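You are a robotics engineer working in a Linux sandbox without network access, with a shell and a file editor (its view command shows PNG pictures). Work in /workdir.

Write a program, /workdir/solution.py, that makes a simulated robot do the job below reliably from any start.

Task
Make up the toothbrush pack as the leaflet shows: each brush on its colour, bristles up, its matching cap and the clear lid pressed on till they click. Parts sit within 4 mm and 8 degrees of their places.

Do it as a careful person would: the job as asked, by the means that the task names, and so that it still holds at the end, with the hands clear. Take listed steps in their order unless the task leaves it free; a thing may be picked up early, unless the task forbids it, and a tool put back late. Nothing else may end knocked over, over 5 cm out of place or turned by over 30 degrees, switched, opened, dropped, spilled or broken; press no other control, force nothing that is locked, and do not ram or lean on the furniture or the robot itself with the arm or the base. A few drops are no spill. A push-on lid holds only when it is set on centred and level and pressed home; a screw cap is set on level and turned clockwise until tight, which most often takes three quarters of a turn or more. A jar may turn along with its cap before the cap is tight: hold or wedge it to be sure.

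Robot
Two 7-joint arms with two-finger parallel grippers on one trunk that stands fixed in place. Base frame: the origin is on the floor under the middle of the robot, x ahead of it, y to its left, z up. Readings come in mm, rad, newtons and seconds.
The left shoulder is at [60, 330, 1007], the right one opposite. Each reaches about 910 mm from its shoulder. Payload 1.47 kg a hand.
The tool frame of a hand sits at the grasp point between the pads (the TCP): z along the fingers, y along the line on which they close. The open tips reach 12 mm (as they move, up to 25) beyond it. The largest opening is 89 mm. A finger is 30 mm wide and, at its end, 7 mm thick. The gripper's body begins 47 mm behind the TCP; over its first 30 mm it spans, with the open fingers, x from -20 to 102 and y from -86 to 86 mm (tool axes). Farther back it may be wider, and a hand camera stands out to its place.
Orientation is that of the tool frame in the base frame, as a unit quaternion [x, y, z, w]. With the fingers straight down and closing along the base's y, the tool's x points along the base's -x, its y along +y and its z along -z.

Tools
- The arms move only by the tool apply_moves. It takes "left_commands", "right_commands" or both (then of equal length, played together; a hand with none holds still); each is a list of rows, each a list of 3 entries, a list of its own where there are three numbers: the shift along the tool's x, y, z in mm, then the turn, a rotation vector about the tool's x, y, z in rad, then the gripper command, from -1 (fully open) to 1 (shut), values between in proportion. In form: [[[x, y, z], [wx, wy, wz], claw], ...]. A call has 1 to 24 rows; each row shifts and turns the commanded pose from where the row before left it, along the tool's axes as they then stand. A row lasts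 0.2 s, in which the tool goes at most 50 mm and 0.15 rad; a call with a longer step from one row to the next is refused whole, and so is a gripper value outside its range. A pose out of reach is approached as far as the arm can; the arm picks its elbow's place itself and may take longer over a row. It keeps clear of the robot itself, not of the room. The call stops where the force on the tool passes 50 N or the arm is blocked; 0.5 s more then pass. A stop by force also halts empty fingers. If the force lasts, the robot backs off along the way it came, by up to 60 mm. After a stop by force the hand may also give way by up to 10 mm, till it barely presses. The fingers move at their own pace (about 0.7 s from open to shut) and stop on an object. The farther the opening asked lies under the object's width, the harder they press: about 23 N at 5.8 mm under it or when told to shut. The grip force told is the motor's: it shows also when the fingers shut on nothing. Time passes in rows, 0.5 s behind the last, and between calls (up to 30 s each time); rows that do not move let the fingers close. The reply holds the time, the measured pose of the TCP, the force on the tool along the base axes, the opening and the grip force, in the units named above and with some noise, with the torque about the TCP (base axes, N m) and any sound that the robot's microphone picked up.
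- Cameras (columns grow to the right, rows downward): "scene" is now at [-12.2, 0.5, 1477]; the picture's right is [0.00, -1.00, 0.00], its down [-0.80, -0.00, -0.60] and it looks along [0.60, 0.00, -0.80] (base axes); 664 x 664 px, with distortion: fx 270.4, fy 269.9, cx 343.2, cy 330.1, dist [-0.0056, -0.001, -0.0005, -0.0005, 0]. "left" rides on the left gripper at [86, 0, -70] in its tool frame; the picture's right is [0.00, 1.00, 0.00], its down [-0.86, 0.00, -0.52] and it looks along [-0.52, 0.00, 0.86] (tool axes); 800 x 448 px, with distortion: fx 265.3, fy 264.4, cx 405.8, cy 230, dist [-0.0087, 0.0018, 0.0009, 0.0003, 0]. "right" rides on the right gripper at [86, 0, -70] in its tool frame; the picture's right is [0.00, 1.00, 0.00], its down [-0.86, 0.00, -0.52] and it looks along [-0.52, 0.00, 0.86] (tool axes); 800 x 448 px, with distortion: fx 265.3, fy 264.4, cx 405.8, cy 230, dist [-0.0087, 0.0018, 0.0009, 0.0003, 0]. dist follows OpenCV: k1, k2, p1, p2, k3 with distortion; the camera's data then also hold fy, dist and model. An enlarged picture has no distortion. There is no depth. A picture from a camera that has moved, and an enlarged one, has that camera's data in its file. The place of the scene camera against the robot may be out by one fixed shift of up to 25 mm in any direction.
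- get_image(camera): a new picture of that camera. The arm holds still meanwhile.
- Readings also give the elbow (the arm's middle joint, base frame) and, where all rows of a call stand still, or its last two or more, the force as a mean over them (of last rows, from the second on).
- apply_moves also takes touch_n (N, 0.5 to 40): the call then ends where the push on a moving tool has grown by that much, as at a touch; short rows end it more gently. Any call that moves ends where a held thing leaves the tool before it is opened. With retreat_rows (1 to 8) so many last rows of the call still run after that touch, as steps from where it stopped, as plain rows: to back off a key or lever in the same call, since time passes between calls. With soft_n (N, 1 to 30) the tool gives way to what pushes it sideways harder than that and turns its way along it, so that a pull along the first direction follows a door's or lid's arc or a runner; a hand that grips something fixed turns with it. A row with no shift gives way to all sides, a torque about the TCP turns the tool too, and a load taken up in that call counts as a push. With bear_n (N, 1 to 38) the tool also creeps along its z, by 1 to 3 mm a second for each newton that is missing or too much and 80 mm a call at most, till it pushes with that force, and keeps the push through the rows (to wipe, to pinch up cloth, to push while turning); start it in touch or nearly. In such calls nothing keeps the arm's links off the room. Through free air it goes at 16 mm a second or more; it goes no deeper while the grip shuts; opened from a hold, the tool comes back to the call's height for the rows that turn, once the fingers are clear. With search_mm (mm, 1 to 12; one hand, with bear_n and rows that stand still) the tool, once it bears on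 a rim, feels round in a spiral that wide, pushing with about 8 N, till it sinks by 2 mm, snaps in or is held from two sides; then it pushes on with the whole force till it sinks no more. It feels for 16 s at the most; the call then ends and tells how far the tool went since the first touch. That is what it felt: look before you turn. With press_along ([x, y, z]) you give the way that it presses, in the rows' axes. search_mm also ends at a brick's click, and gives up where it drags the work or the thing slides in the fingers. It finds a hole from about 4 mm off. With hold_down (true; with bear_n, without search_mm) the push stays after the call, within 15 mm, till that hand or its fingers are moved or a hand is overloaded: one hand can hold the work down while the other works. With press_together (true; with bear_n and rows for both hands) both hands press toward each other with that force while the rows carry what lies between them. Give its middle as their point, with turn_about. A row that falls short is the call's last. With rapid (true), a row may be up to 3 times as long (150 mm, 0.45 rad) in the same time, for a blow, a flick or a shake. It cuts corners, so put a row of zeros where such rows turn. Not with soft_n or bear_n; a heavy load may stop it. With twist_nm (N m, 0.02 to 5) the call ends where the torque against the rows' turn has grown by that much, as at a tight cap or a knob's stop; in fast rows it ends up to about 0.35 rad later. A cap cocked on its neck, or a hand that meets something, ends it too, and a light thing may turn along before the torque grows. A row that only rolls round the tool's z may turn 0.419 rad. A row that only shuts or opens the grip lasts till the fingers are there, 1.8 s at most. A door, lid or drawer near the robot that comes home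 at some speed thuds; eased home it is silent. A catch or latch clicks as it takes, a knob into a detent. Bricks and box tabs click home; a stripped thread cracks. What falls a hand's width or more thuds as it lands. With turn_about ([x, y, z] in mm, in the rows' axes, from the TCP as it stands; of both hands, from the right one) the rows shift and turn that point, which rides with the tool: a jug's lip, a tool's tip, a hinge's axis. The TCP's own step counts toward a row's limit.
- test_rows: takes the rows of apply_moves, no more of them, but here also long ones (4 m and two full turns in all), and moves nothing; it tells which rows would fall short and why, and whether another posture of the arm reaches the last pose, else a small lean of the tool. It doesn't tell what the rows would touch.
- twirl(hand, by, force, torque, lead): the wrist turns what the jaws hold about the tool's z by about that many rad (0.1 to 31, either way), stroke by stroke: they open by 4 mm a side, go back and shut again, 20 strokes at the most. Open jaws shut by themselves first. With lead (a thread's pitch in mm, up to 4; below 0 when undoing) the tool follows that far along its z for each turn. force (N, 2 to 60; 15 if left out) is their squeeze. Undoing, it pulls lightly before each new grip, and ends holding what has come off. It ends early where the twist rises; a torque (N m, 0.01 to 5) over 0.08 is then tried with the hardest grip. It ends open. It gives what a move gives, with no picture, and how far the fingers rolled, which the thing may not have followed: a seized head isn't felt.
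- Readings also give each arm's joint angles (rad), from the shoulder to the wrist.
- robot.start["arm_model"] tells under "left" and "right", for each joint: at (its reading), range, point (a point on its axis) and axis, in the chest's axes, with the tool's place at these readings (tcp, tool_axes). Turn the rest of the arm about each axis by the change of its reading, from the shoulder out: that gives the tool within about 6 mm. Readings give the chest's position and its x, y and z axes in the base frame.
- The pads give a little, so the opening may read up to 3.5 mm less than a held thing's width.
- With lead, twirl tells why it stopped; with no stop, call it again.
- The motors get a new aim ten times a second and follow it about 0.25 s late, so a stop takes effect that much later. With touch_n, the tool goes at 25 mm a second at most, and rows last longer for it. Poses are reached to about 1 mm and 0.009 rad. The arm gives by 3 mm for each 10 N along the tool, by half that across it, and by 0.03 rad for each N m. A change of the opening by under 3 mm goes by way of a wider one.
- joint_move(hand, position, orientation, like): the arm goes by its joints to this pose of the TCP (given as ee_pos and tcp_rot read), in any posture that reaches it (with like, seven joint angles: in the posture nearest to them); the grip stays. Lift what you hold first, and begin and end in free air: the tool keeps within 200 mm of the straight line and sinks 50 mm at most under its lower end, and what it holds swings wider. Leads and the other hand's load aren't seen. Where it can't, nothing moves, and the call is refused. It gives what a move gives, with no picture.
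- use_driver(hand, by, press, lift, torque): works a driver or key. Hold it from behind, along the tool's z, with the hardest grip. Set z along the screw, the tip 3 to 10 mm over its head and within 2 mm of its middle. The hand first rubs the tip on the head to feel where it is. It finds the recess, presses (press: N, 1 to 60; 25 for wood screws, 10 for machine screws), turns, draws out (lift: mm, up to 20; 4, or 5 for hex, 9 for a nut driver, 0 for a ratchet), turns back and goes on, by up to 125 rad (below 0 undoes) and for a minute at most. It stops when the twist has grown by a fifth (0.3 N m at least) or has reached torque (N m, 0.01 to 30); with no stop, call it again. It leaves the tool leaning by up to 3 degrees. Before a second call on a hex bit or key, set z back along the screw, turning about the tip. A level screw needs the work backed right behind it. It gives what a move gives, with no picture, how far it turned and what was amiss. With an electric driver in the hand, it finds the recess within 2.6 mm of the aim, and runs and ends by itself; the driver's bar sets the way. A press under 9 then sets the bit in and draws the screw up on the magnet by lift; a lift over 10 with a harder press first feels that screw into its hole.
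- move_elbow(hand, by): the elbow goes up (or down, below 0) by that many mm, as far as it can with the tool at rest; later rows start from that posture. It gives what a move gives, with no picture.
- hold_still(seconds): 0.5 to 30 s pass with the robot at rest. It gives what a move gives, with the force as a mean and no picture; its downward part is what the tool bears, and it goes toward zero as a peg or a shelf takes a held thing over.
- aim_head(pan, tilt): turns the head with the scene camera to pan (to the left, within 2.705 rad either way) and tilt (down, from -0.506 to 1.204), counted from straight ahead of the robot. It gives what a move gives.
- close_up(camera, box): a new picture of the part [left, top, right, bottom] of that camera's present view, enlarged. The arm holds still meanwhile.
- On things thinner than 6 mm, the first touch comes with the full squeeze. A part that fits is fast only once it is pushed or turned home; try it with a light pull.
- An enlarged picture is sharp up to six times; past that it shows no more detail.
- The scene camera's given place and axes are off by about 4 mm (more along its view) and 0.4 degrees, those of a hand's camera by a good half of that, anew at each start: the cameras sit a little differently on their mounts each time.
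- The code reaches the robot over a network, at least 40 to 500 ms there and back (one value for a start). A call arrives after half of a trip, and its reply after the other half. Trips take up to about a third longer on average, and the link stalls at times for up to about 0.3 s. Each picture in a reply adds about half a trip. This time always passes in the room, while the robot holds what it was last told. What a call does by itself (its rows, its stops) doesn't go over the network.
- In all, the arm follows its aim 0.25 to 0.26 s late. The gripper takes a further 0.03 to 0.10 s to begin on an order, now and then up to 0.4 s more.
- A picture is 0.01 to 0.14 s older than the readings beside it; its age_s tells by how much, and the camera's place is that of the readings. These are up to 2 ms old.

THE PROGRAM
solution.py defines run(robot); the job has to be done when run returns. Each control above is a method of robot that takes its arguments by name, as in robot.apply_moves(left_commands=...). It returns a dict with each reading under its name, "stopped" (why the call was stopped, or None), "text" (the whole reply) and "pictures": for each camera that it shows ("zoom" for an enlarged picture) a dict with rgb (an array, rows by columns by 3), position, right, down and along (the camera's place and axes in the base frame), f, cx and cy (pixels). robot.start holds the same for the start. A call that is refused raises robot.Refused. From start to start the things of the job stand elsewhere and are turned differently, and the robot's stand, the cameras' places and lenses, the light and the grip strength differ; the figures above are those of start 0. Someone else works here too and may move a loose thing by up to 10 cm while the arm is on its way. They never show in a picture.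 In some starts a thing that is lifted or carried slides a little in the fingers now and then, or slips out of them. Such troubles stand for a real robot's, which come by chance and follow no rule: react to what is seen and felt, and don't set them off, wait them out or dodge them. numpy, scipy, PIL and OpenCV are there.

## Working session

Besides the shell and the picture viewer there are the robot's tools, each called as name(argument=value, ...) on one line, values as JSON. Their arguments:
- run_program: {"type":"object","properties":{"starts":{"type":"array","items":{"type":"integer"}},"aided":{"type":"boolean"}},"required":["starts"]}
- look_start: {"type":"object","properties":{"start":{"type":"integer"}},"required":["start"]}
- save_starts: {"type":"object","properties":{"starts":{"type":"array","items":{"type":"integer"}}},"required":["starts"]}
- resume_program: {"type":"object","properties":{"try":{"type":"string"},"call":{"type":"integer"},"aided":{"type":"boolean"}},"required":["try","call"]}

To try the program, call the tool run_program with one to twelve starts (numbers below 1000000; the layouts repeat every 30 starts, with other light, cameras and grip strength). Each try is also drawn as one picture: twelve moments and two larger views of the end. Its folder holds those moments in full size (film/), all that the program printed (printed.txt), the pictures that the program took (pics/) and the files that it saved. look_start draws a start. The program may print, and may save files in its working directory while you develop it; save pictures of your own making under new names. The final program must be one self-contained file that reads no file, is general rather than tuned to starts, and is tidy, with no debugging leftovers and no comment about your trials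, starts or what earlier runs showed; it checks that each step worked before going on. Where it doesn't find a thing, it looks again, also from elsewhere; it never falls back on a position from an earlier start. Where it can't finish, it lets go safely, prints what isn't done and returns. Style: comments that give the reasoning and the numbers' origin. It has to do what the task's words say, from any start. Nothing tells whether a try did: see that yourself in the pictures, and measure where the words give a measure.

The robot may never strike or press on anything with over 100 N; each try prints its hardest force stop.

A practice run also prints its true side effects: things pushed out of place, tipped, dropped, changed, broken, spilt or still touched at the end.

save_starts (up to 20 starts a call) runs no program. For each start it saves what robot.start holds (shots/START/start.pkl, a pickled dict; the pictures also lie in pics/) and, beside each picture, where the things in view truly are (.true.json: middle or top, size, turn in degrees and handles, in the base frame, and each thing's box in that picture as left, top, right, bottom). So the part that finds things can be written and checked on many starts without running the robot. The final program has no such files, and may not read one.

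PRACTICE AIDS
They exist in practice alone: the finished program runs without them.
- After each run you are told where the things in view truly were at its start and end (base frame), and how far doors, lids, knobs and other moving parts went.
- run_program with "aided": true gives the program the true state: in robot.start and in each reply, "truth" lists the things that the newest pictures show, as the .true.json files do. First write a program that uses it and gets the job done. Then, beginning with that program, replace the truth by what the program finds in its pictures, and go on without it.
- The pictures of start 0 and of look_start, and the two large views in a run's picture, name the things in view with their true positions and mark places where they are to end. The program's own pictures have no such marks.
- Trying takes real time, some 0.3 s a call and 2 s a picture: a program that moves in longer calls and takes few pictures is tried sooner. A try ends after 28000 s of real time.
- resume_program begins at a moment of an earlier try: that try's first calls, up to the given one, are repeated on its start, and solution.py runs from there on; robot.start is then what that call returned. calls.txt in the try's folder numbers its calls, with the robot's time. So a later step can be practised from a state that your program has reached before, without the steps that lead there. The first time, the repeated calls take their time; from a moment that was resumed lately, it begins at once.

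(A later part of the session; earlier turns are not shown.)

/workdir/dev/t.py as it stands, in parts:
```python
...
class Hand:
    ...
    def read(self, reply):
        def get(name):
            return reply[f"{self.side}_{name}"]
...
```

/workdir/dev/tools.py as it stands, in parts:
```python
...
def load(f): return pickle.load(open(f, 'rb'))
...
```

run_program(starts=[10], aided=true)

```text
start 10: the program ran to its end; ended at 110 s after 82 calls; force stops 0; side effects: none; picture: runs/021_start10/film.png
truly, at the start (base frame, mm): toothbrush pack base middle [709.0, 73.0, 750.0], turned -135.0 degrees; blue toothbrush middle [708.0, 365.0, 763.0], turned 179.0 degrees; pink toothbrush middle [608.0, 367.0, 763.0], turned 179.0 degrees; green toothbrush middle [758.0, 363.0, 763.0], turned 179.0 degrees; orange toothbrush middle [658.0, 366.0, 763.0], turned 179.0 degrees; blue brush cap middle [658.0, -117.0, 754.0], turned 180.0 degrees; pink brush cap middle [758.0, -117.0, 754.0], turned 180.0 degrees; green brush cap middle [608.0, -117.0, 754.0], turned 180.0 degrees; orange brush cap middle [708.0, -117.0, 754.0], turned 180.0 degrees; pack lid middle [683.0, -234.0, 769.0], turned 0.0 degrees; cap tray middle [683.0, -197.0, 747.0], turned -90.0 degrees
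truly, at the end (base frame, mm): toothbrush pack base middle [709.0, 73.0, 750.0], turned -135.0 degrees; blue toothbrush middle [708.0, 365.0, 763.0], turned 179.0 degrees; pink toothbrush middle [608.0, 367.0, 763.0], turned 179.0 degrees; green toothbrush middle [758.0, 363.0, 763.0], turned 179.0 degrees; orange toothbrush middle [658.0, 366.0, 763.0], turned 179.0 degrees; blue brush cap middle [658.0, -117.0, 754.0], turned 180.0 degrees; pink brush cap middle [758.0, -117.0, 754.0], turned 180.0 degrees; green brush cap middle [608.0, -117.0, 754.0], turned 180.0 degrees; orange brush cap middle [708.0, -117.0, 754.0], turned 180.0 degrees; pack lid middle [683.0, -234.0, 769.0], turned 0.0 degrees; cap tray middle [683.0, -197.0, 747.0], turned -90.0 degrees; toothbrush tray middle [683.0, 364.0, 747.0], turned -91.0 degrees; toothbrush pack leaflet middle [983.0, 78.0, 873.0], turned -90.0 degrees
```

```bash
cd /workdir && cat runs/021_start10/log.txt | tr -d "()'[],"; ls runs/021_start10
```

```text
still 10.2 -0.1 0.1 0.0 0.0 0.0 0.0
still 11.0 -0.1 0.0 0.0 0.0 0.0 0.0
still 11.9 -0.1 0.1 0.0 0.0 0.0 0.0
still 12.7 -0.1 0.1 0.0 0.0 0.0 0.0
still 13.5 -0.1 0.0 0.0 0.0 0.0 0.0
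still 14.4 -0.1 0.1 0.0 0.0 0.0 0.0
hold 16.0 -0.1 0.0 0.0 0
hold 17.6 -0.1 0.0 0.0 0
hold 19.2 -0.1 0.1 0.0 0
y0.3 20.2 -0.1 -0.3 0.0 0.0 0.0 0.0
y0.3 21.2 -0.1 -0.6 0.0 0.0 0.0 0.0
y0.3 22.2 -1.4 -0.1 0.2 0.0 0.0 0.0
y0.3 23.3 -1.4 -0.5 0.2 0.0 0.0 0.0
y0.3 24.3 -1.5 0.3 -0.1 0.0 0.0 0.0
y0.3 25.3 -1.5 -0.1 -0.1 0.0 0.0 0.0
y0.3 26.3 -1.7 0.6 0.1 0.0 0.0 0.0
y0.3 27.4 -1.7 0.2 0.1 0.0 0.0 0.0
y1 28.4 -0.9 0.5 -0.2 0.0 0.0 0.0
y1 29.4 -1.1 0.5 -0.2 0.0 0.0 0.0
y1 30.4 -1.4 0.5 0.0 0.0 0.0 0.0
y1 31.4 -1.4 -0.5 0.1 0.0 0.0 0.0
y1 32.5 -1.5 -0.7 0.0 0.0 0.0 0.0
y1 33.5 -1.7 -0.1 -0.1 0.0 0.0 0.0
y1 34.5 -1.9 -0.1 0.0 0.0 0.0 0.0
y1 35.5 -0.9 -0.0 -0.2 0.0 0.0 0.0
y3 37.0 -1.4 0.2 0.0 0.0 0.0 0.0
y3 38.4 -1.7 -0.8 0.1 0.0 0.0 0.0
y3 39.8 -1.8 0.3 -0.1 0.0 0.0 0.0
y3 41.2 -1.3 0.0 0.0 0.0 0.0 0.0
y3 42.7 -1.4 0.7 0.4 0.0 0.0 0.0
y3 44.1 -1.6 0.1 0.5 0.0 0.0 0.0
y3 45.5 -1.2 -0.7 0.0 0.0 0.0 0.0
y3 46.9 -2.0 0.2 -0.1 0.0 0.0 0.0
y-10 48.8 -1.6 0.9 -0.4 0.0 0.0 0.0
y-10 50.6 -1.6 1.4 0.1 0.0 0.0 0.0
y-10 52.4 -1.3 0.7 0.9 0.08 0.08 0.0
y-10 54.2 -1.7 0.8 0.4 0.0 0.0 0.0
y-10 56.0 -1.7 0.8 0.3 0.08 0.08 0.0
y-10 57.9 -1.6 1.9 -0.3 0.0 0.0 0.0
y-10 59.7 -1.8 0.6 -0.3 0.0 0.0 0.0
y-10 61.5 -2.1 -0.2 -0.1 0.0 0.0 0.0
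t5 62.7 -2.2 0.7 -0.1 0.0 0.0 0.0
t5 64.0 -2.0 1.1 0.2 0.0 0.0 0.0
t5 65.2 -1.9 1.2 0.5 0.0 0.0 0.0
t5 66.4 -1.2 1.2 0.0 0.0 0.0 0.0
t5 67.6 -1.7 1.2 0.2 0.0 0.0 0.0
t5 68.8 -1.7 1.6 0.1 0.0 0.0 0.0
t5 70.1 -1.8 1.4 -0.4 0.0 0.0 0.0
t5 71.3 -1.8 1.1 -0.4 0.0 0.0 0.0
z-3 72.8 -1.5 1.1 0.1 0.0 0.0 0.0
z-3 74.2 -1.4 1.1 -0.1 0.0 0.0 0.0
z-3 75.6 -2.0 0.9 0.3 0.0 0.0 0.0
z-3 77.0 -0.7 1.4 0.8 0.0 0.0 0.0
z-3 78.4 -1.9 1.0 0.3 0.0 0.0 0.0
z-3 79.8 -1.5 1.1 -0.2 0.0 0.0 0.0
z-3 81.3 -1.9 1.3 0.9 0.0 0.0 0.0
z-3 82.7 -1.5 1.4 0.3 0.0 0.0 0.0
x+-1 83.7 -1.4 1.5 0.5 0.0 0.0 0.0
x+-1 84.8 -1.4 1.6 -0.4 0.08 -0.08 0.0
x+-1 85.8 -1.6 1.7 0.5 0.0 0.0 0.0
x+-1 86.8 -1.5 1.4 0.5 0.08 -0.08 0.0
x+-1 87.8 -1.7 1.4 0.2 0.0 0.0 0.0
x+-1 88.9 -1.3 1.3 0.5 0.08 -0.08 0.0
x+-1 89.9 -2.4 1.4 0.4 0.0 0.0 0.0
x+-1 90.9 -1.4 1.4 0.4 0.0 0.0 0.0
x.5 91.9 -1.9 1.4 0.4 0.0 0.0 0.0
x.5 93.0 -1.3 1.5 0.1 0.0 0.0 0.0
x.5 94.0 -1.2 1.6 -0.2 0.0 0.0 0.0
x.5 95.0 -1.7 1.6 -0.1 0.0 0.0 0.0
x.5 96.0 -1.3 1.9 1.0 0.0 0.0 0.0
x.5 97.0 -1.4 0.6 0.9 0.0 0.0 0.0
x.5 98.0 -1.9 0.7 1.0 0.0 0.0 0.0
x.5 99.1 -1.5 1.0 0.9 0.0 0.0 0.0
y+-20 100.9 -0.6 1.1 0.1 0.0 0.0 0.0
y+-20 102.7 -0.8 1.2 0.1 0.08 0.08 0.0
y+-20 104.5 -1.4 1.1 0.2 0.0 0.0 0.0
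y+-20 106.3 -0.7 0.2 0.2 0.08 0.08 0.0
y+-20 108.2 -1.1 0.3 -0.3 0.0 0.0 0.0
y+-20 110.0 -1.5 0.8 -0.1 0.0 0.0 0.0calls.txt
film
film.png
log.txt
pics
printed.txt
solution.py
```

```bash
cd /workdir && sed -n 196,212p runs/020_start10/calls.txt | cut -c1-330; python3 - <<'EOF'
import pickle, cv2, numpy as np
from PIL import Image
ims=[]
for f in ('044_l_measure_base','049_l_measure_base','053_l_measure_base'):
    im = cv2.imdecode(pickle.load(open(f'runs/020_start10/{f}.pkl','rb'))['jpg'],1)[:, 235:555]
    ims.append(cv2.resize(im,None,fx=1.65,fy=1.65,interpolation=cv2.INTER_CUBIC))
cv2.imwrite('m1.png', np.hstack(ims))
EOF
```

```text
196 417.6 s apply_moves
197 420.0 s apply_moves
198 422.4 s apply_moves
199 423.7 s apply_moves
200 426.3 s apply_moves
201 426.4 s close_up
202 427.1 s close_up
203 428.4 s apply_moves
204 429.9 s apply_moves
205 432.1 s apply_moves
206 435.5 s apply_moves
207 436.7 s apply_moves
208 438.3 s apply_moves
209 440.2 s apply_moves
210 444.4 s apply_moves
211 445.3 s joint_move
212 450.7 s apply_moves
```

View /workdir/m1.png

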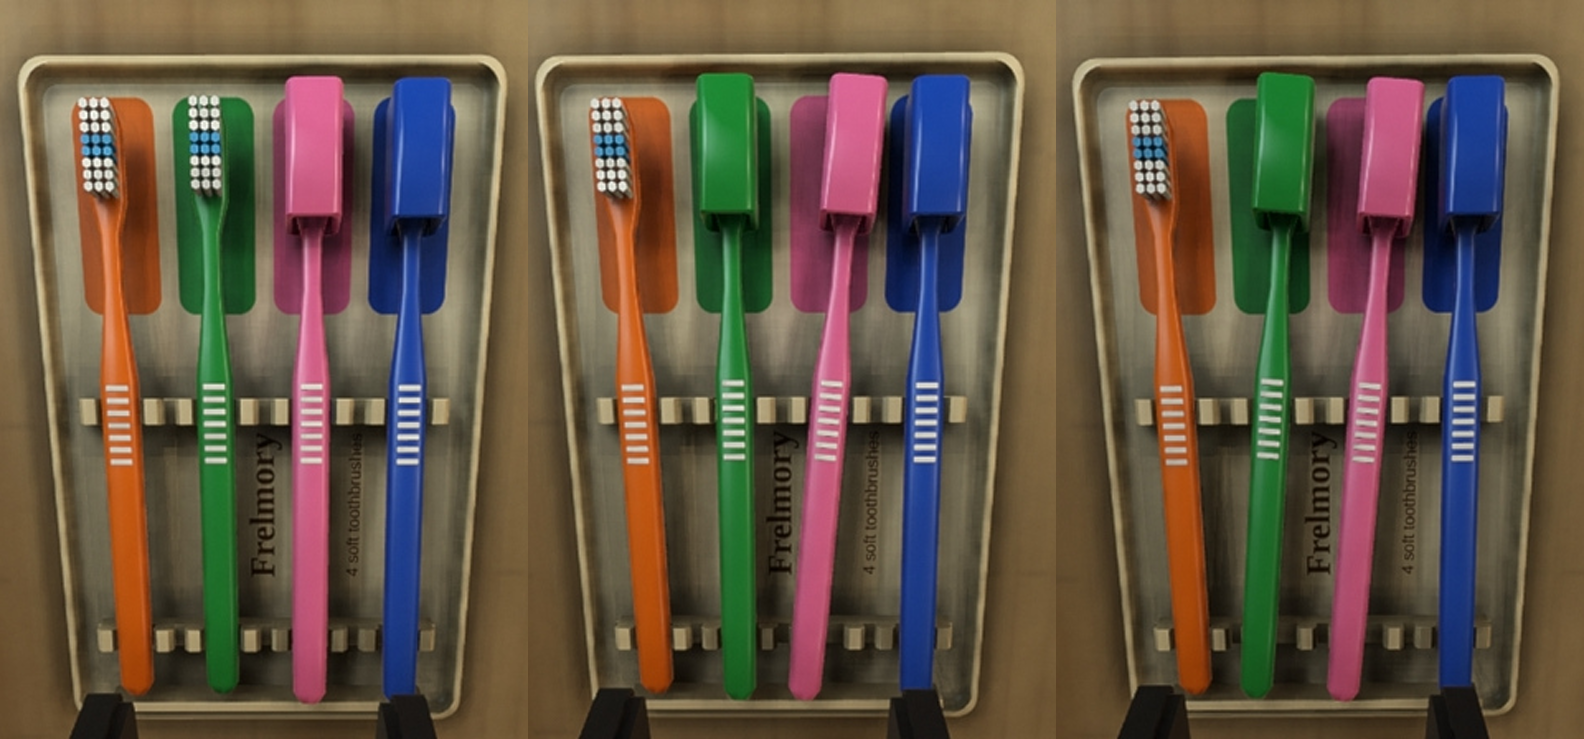

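```bash
cd /workdir && cat > solution.py <<'EOF'
import numpy as np, cv2
def run(robot):
    ims = []
    def pic(tag):
        r = robot.close_up(camera='right', box=[206, 100, 606, 324])
        im = r['pictures']['zoom']['rgb'][..., ::-1].copy(); cv2.putText(im, tag, (3, 14), 0, 0.5, (0, 255, 255), 1); ims.append(im)
        print(tag, [(t['name'][:6], t.get('middle'), t.get('turn')) for t in r.get('truth', []) if 'pink' in t['name'] or 'base' in t['name'] or 'green' in t['name']])
    def go(h, d, n, gap):
        r = robot.apply_moves(**{h + '_commands': [[[x / n for x in d], [0, 0, 0], 1 - 2 * gap / 89]] * n})
        print('  ', r[h + '_ee_pos'], r[h + '_finger_gap'], r[h + '_ft_force'])
    pic('snapped')
    go('right', [0, 0, 0], 1, 22.1); pic('opened')
    go('right', [6, 0, -29], 4, 22.1); pic('risen')
    go('left', [-9, 0, -29], 5, 0); pic('left risen')
    cv2.imwrite('exp.png', np.vstack([np.hstack(ims[:2]), np.hstack(ims[2:])]))
EOF
```

```text
(no output)
```

resume_program(try="020_start10", call=206, aided=true)

```text
start 10: the program ran to its end; ended at 441 s after 7 calls; force stops 0; side effects: none; picture: runs/022_start10/film.png
truly, at the start (base frame, mm): toothbrush pack base middle [709.0, 73.0, 750.0], turned -135.0 degrees; blue toothbrush middle [708.0, 365.0, 763.0], turned 179.0 degrees; pink toothbrush middle [608.0, 367.0, 763.0], turned 179.0 degrees; green toothbrush middle [758.0, 363.0, 763.0], turned 179.0 degrees; orange toothbrush middle [658.0, 366.0, 763.0], turned 179.0 degrees; blue brush cap middle [658.0, -117.0, 754.0], turned 180.0 degrees; pink brush cap middle [758.0, -117.0, 754.0], turned 180.0 degrees; green brush cap middle [608.0, -117.0, 754.0], turned 180.0 degrees; orange brush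 cap middle [708.0, -117.0, 754.0], turned 180.0 degrees; pack lid middle [683.0, -234.0, 769.0], turned 0.0 degrees; cap tray middle [683.0, -197.0, 747.0], turned -90.0 degrees
truly, at the end (base frame, mm): toothbrush pack base middle [656.0, 83.0, 750.0], turned -90.0 degrees; blue toothbrush middle [610.0, 83.0, 762.0], turned -180.0 degrees; pink toothbrush middle [641.0, 82.0, 762.0], turned 176.0 degrees; green toothbrush middle [671.0, 82.0, 762.0], turned -180.0 degrees; orange toothbrush middle [703.0, 84.0, 761.0], turned -179.0 degrees; blue brush cap middle [610.0, 5.0, 756.0], turned -180.0 degrees; pink brush cap middle [635.0, 5.0, 756.0], turned 176.0 degrees; green brush cap middle [672.0, 4.0, 756.0], turned -180.0 degrees; orange brush cap middle [708.0, -117.0, 754.0], turned 180.0 degrees; pack lid middle [683.0, -234.0, 769.0], turned 0.0 degrees; cap tray middle [683.0, -197.0, 747.0], turned -90.0 degrees; toothbrush tray middle [683.0, 364.0, 747.0], turned -91.0 degrees; toothbrush pack leaflet middle [983.0, 78.0, 873.0], turned -90.0 degrees
snapped [('toothb', None, None), ('pink t', None, None), ('green ', None, None), ('pink b', None, None), ('green ', None, None)]
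   [671.2, -6.4, 779.5] 21.4 [0.5, -0.3, 0.6]
opened [('toothb', None, None), ('pink t', None, None), ('green ', None, None), ('pink b', None, None), ('green ', None, None)]
   [670.9, -6.5, 808.8] 21.4 [-0.3, -0.4, -0.4]
risen [('toothb', None, None), ('pink t', None, None), ('green ', None, None), ('pink b', None, None), ('green ', None, None)]
   [670.9, 123.7, 812.0] 0.0 [0.1, 0.7, 0.0]
left risen [('toothb', None, None), ('pink t', None, None), ('green ', None, None), ('pink b', None, None), ('green ', None, None)]
```

View /workdir/runs/022_start10/exp.png

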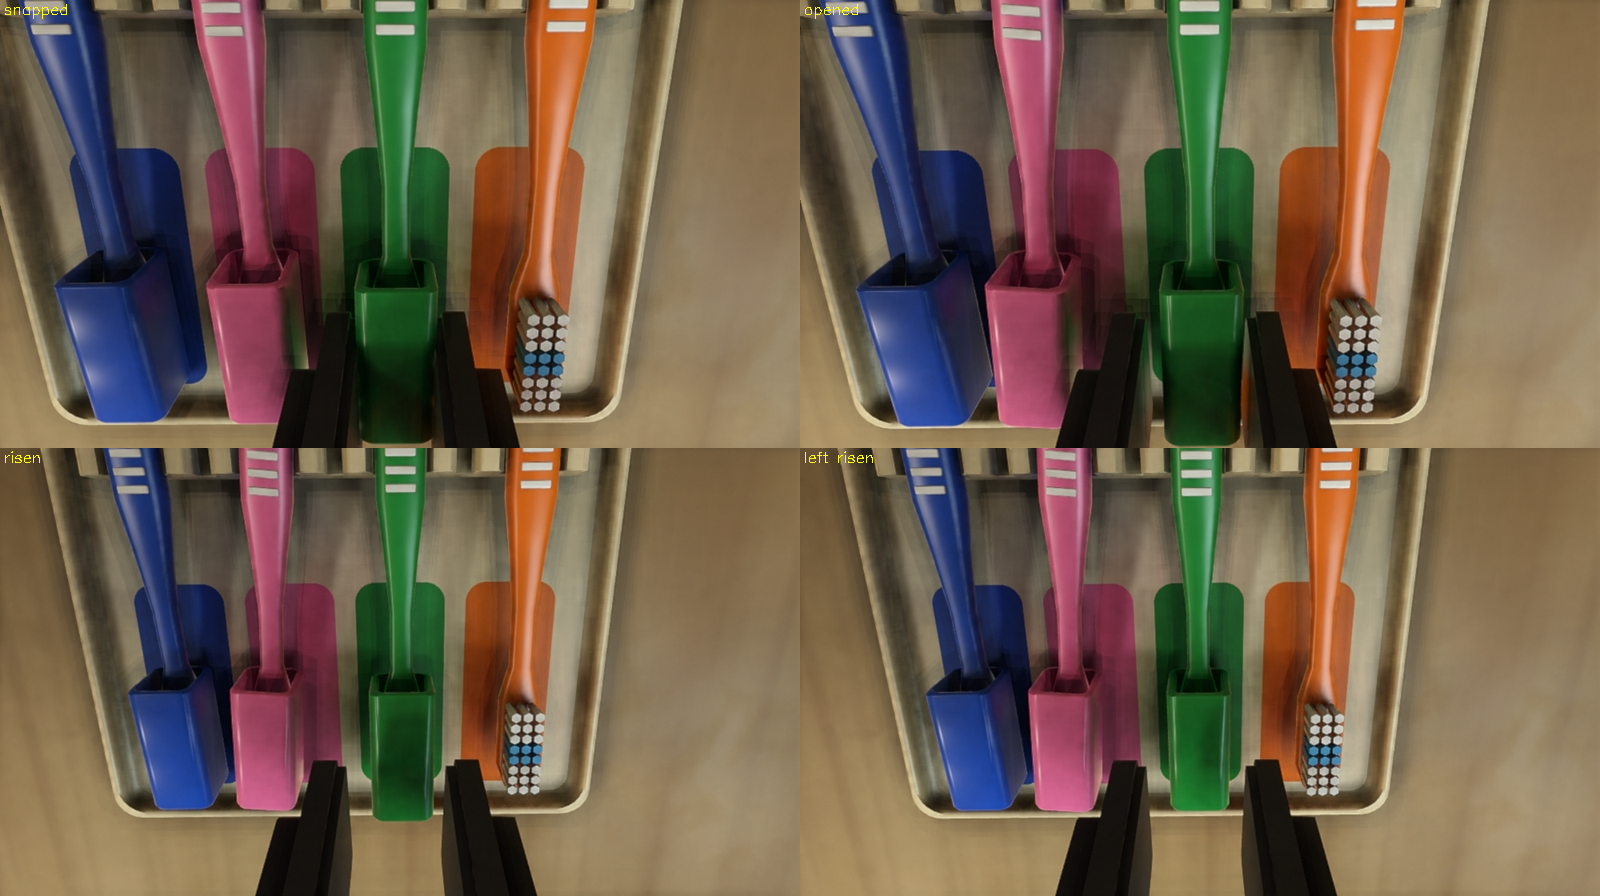

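```bash
cd /workdir && python3 -c "
import json,glob
f=sorted(glob.glob('shots/10/pics/*.true.json'))[0]; print(open(f).read()[:700])"; ls runs/022_start10 runs/022_start10/pics
```

```text
{"time_s": 0.0, "things": [{"name": "toothbrush pack base", "centre": [709.0, 73.0, 750.0], "size": [214.0, 146.0, 21.0], "yaw": -135.0, "tilt": 0, "foot_top_z": [740.0, 761.0], "box": [276, 234, 399, 327]}, {"name": "blue toothbrush", "centre": [708.0, 365.0, 763.0], "size": [12.0, 16.0, 185.0], "yaw": 179.0, "tilt": 90, "foot_top_z": [755.0, 771.0], "box": [436, 287, 503, 295]}, {"name": "pink toothbrush", "centre": [608.0, 367.0, 763.0], "size": [12.0, 16.0, 185.0], "yaw": 179.0, "tilt": 90, "foot_top_z": [755.0, 771.0], "box": [441, 246, 543, 255]}, {"name": "green toothbrush", "centre": [758.0, 363.0, 763.0], "size": [12.0, 16.0, 185.0], "yaw": 179.0, "tilt": 90, "foot_top_z": [755.0, 7
runs/022_start10:
calls.txt
exp.png
film
film.png
pics
printed.txt
solution.py

runs/022_start10/pics:
246_zoom.json
246_zoom.png
248_zoom.json
248_zoom.png
250_zoom.json
250_zoom.png
252_zoom.json
252_zoom.png
```

```bash
cd /workdir && cat > solution.py <<'EOF'
import numpy as np, cv2
def run(robot):
    def pic(tag):
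        r = robot.close_up(camera='right', box=[206, 100, 606, 324])
        print(tag, [(t['name'][:6], t.get('centre'), t.get('yaw')) for t in r.get('truth', []) if 'pink b' in t['name']])
    def go(h, gaps, d=(0, 0, 0)):
        r = robot.apply_moves(**{h + '_commands': [[list(d), [0, 0, 0], 1 - 2 * g / 89] for g in gaps]})
        print('  ', gaps, r['clock'], r[h + '_ee_pos'], r[h + '_finger_gap'], r[h + '_grip_force'], r[h + '_ft_force'])
    pic('snapped')
    go('right', [11]); pic('a')
    go('right', [15]); pic('b')
    go('right', [18.5]); pic('c')
    go('right', [22]); pic('d')
    go('right', [25.5]); pic('e')
    go('right', [29]); pic('f')
EOF
```

```text
(no output)
```

resume_program(try="020_start10", call=206, aided=true)

```text
start 10: the program ran to its end; ended at 444 s after 13 calls; force stops 0; side effects: brushes green is still touched; brushes pink cap is still touched; brushes orange is still touched; picture: runs/023_start10/film.png
truly, at the start (base frame, mm): toothbrush pack base middle [709.0, 73.0, 750.0], turned -135.0 degrees; blue toothbrush middle [708.0, 365.0, 763.0], turned 179.0 degrees; pink toothbrush middle [608.0, 367.0, 763.0], turned 179.0 degrees; green toothbrush middle [758.0, 363.0, 763.0], turned 179.0 degrees; orange toothbrush middle [658.0, 366.0, 763.0], turned 179.0 degrees; blue brush cap middle [658.0, -117.0, 754.0], turned 180.0 degrees; pink brush cap middle [758.0, -117.0, 754.0], turned 180.0 degrees; green brush cap middle [608.0, -117.0, 754.0], turned 180.0 degrees; orange brush cap middle [708.0, -117.0, 754.0], turned 180.0 degrees; pack lid middle [683.0, -234.0, 769.0], turned 0.0 degrees; cap tray middle [683.0, -197.0, 747.0], turned -90.0 degrees
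truly, at the end (base frame, mm): toothbrush pack base middle [657.0, 83.0, 750.0], turned -90.0 degrees; blue toothbrush middle [610.0, 83.0, 762.0], turned -180.0 degrees; pink toothbrush middle [642.0, 82.0, 762.0], turned 174.0 degrees; green toothbrush middle [672.0, 83.0, 761.0], turned -180.0 degrees; orange toothbrush middle [704.0, 84.0, 761.0], turned -179.0 degrees; blue brush cap middle [611.0, 5.0, 756.0], turned -180.0 degrees; pink brush cap middle [634.0, 5.0, 756.0], turned 175.0 degrees; green brush cap middle [672.0, 5.0, 762.0], turned -180.0 degrees; orange brush cap middle [708.0, -117.0, 754.0], turned 180.0 degrees; pack lid middle [683.0, -234.0, 769.0], turned 0.0 degrees; cap tray middle [683.0, -197.0, 747.0], turned -90.0 degrees; toothbrush tray middle [683.0, 364.0, 747.0], turned -91.0 degrees; toothbrush pack leaflet middle [983.0, 78.0, 873.0], turned -90.0 degrees
snapped [('pink b', [641.0, 5.0, 756.0], -180.0)]
   [11] 436.6 [671.2, -6.4, 780.1] 16.3 16.9 [0.6, -1.0, 1.9]
a [('pink b', [641.0, 5.0, 756.0], -180.0)]
   [15] 438.1 [671.0, -6.2, 780.1] 16.3 4.2 [-0.3, 0.0, 0.7]
b [('pink b', [641.0, 5.0, 756.0], -180.0)]
   [18.5] 439.6 [671.3, -5.9, 780.1] 18.7 0.2 [-0.1, -0.7, -0.7]
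c [('pink b', [636.0, 5.0, 756.0], 176.0)]
   [22] 441.2 [671.1, -5.9, 780.3] 21.8 0.1 [0.4, -0.1, -0.7]
d [('pink b', [636.0, 5.0, 756.0], 176.0)]
   [25.5] 442.4 [671.1, -5.9, 779.4] 25.6 0.0 [-0.4, -0.4, -0.6]
e [('pink b', [636.0, 5.0, 756.0], 176.0)]
   [29] 443.9 [670.9, -5.9, 779.7] 29.2 0.1 [-1.0, -0.6, 0.3]
f [('pink b', [634.0, 5.0, 756.0], 175.0)]
```

```bash
cd /workdir && python3 - <<'EOF'
s = open('solution.py').read()
s = s[:s.index("    pic('snapped')")] + """    go('right', [15]); pic('b')
    go('right', [20]); pic('c')
    go('right', [23.5]); pic('d')
    go('right', [27]); pic('e')
"""
open('solution.py', 'w').write(s)
EOF
```

```text
(no output)
```

resume_program(try="020_start10", call=206, aided=true)

```text
start 10: the program ran to its end; ended at 441 s after 8 calls; force stops 0; side effects: brushes green is still touched; brushes orange is still touched; picture: runs/024_start10/film.png
truly, at the start (base frame, mm): toothbrush pack base middle [709.0, 73.0, 750.0], turned -135.0 degrees; blue toothbrush middle [708.0, 365.0, 763.0], turned 179.0 degrees; pink toothbrush middle [608.0, 367.0, 763.0], turned 179.0 degrees; green toothbrush middle [758.0, 363.0, 763.0], turned 179.0 degrees; orange toothbrush middle [658.0, 366.0, 763.0], turned 179.0 degrees; blue brush cap middle [658.0, -117.0, 754.0], turned 180.0 degrees; pink brush cap middle [758.0, -117.0, 754.0], turned 180.0 degrees; green brush cap middle [608.0, -117.0, 754.0], turned 180.0 degrees; orange brush cap middle [708.0, -117.0, 754.0], turned 180.0 degrees; pack lid middle [683.0, -234.0, 769.0], turned 0.0 degrees; cap tray middle [683.0, -197.0, 747.0], turned -90.0 degrees
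truly, at the end (base frame, mm): toothbrush pack base middle [656.0, 83.0, 750.0], turned -90.0 degrees; blue toothbrush middle [610.0, 83.0, 762.0], turned -180.0 degrees; pink toothbrush middle [641.0, 82.0, 762.0], turned 175.0 degrees; green toothbrush middle [672.0, 83.0, 761.0], turned -180.0 degrees; orange toothbrush middle [703.0, 83.0, 761.0], turned -179.0 degrees; blue brush cap middle [611.0, 5.0, 756.0], turned -180.0 degrees; pink brush cap middle [635.0, 5.0, 756.0], turned 175.0 degrees; green brush cap middle [672.0, 5.0, 762.0], turned -180.0 degrees; orange brush cap middle [708.0, -117.0, 754.0], turned 180.0 degrees; pack lid middle [683.0, -234.0, 769.0], turned 0.0 degrees; cap tray middle [683.0, -197.0, 747.0], turned -90.0 degrees; toothbrush tray middle [683.0, 364.0, 747.0], turned -91.0 degrees; toothbrush pack leaflet middle [983.0, 78.0, 873.0], turned -90.0 degrees
   [15] 436.3 [671.1, -6.3, 780.1] 16.3 4.1 [1.4, -0.8, -1.4]
b [('pink b', [641.0, 5.0, 756.0], -180.0)]
   [20] 437.8 [670.9, -6.3, 780.3] 20.3 0.0 [-0.2, 1.1, 0.0]
c [('pink b', [638.0, 5.0, 756.0], 178.0)]
   [23.5] 438.8 [670.8, -6.7, 779.5] 23.0 0.0 [-0.1, 0.4, 0.1]
d [('pink b', [637.0, 5.0, 756.0], 177.0)]
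   [27] 440.3 [671.1, -6.5, 780.0] 27.3 0.1 [-0.9, 0.9, -0.3]
e [('pink b', [635.0, 5.0, 756.0], 175.0)]
```

```bash
cd /workdir && ls start0 start0/pics shots/0 shots/0/pics; python3 -c "
import json
d=json.load(open('shots/0/pics/000_scene.true.json'))
print([k for k in d]); 
for t in d['things']: print(t)
" | cut -c1-330
```

```text
shots/0:
pics
start.pkl

shots/0/pics:
000_left.json
000_left.png
000_left.true.json
000_right.json
000_right.png
000_right.true.json
000_scene.json
000_scene.png
000_scene.true.json

start0:
pics

start0/pics:
000_left.json
000_left.png
000_right.json
000_right.png
000_scene.json
000_scene.png
['time_s', 'things']
{'name': 'toothbrush pack base', 'centre': [698.0, 48.0, 750.0], 'size': [214.0, 146.0, 21.0], 'yaw': -177.0, 'tilt': 0, 'foot_top_z': [740.0, 761.0], 'box': [314, 269, 355, 314]}
{'name': 'blue toothbrush', 'centre': [706.0, 277.0, 763.0], 'size': [12.0, 16.0, 185.0], 'yaw': -177.0, 'tilt': 90, 'foot_top_z': [755.0, 771.0], 'box': [248, 282, 298, 289]}
{'name': 'pink toothbrush', 'centre': [606.0, 271.0, 763.0], 'size': [12.0, 16.0, 185.0], 'yaw': -177.0, 'tilt': 90, 'foot_top_z': [755.0, 771.0], 'box': [244, 302, 297, 309]}
{'name': 'green toothbrush', 'centre': [755.0, 280.0, 763.0], 'size': [12.0, 16.0, 185.0], 'yaw': -177.0, 'tilt': 90, 'foot_top_z': [755.0, 771.0], 'box': [250, 274, 299, 280]}
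{'name': 'orange toothbrush', 'centre': [656.0, 274.0, 763.0], 'size': [12.0, 16.0, 185.0], 'yaw': -177.0, 'tilt': 90, 'foot_top_z': [755.0, 771.0], 'box': [246, 292, 298, 298]}
{'name': 'blue brush cap', 'centre': [658.0, -217.0, 754.0], 'size': [16.0, 20.0, 36.0], 'yaw': 180.0, 'tilt': 90, 'foot_top_z': [744.0, 764.0], 'box': [401, 294, 412, 300]}
{'name': 'pink brush cap', 'centre': [758.0, -217.0, 754.0], 'size': [16.0, 20.0, 36.0], 'yaw': 180.0, 'tilt': 90, 'foot_top_z': [744.0, 764.0], 'box': [398, 275, 408, 281]}
{'name': 'green brush cap', 'centre': [608.0, -217.0, 754.0], 'size': [16.0, 20.0, 36.0], 'yaw': 180.0, 'tilt': 90, 'foot_top_z': [744.0, 764.0], 'box': [402, 304, 414, 310]}
{'name': 'orange brush cap', 'centre': [708.0, -217.0, 754.0], 'size': [16.0, 20.0, 36.0], 'yaw': 180.0, 'tilt': 90, 'foot_top_z': [744.0, 764.0], 'box': [400, 285, 410, 291]}
{'name': 'pack lid', 'centre': [683.0, -334.0, 769.0], 'size': [207.0, 139.0, 50.0], 'yaw': 0.0, 'tilt': 0, 'foot_top_z': [744.0, 794.0], 'box': [414, 269, 465, 316]}
{'name': 'cap tray', 'centre': [683.0, -297.0, 747.0], 'size': [240.0, 260.0, 14.0], 'yaw': -90.0, 'tilt': 0, 'foot_top_z': [740.0, 754.0], 'box': [392, 269, 468, 322]}
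```

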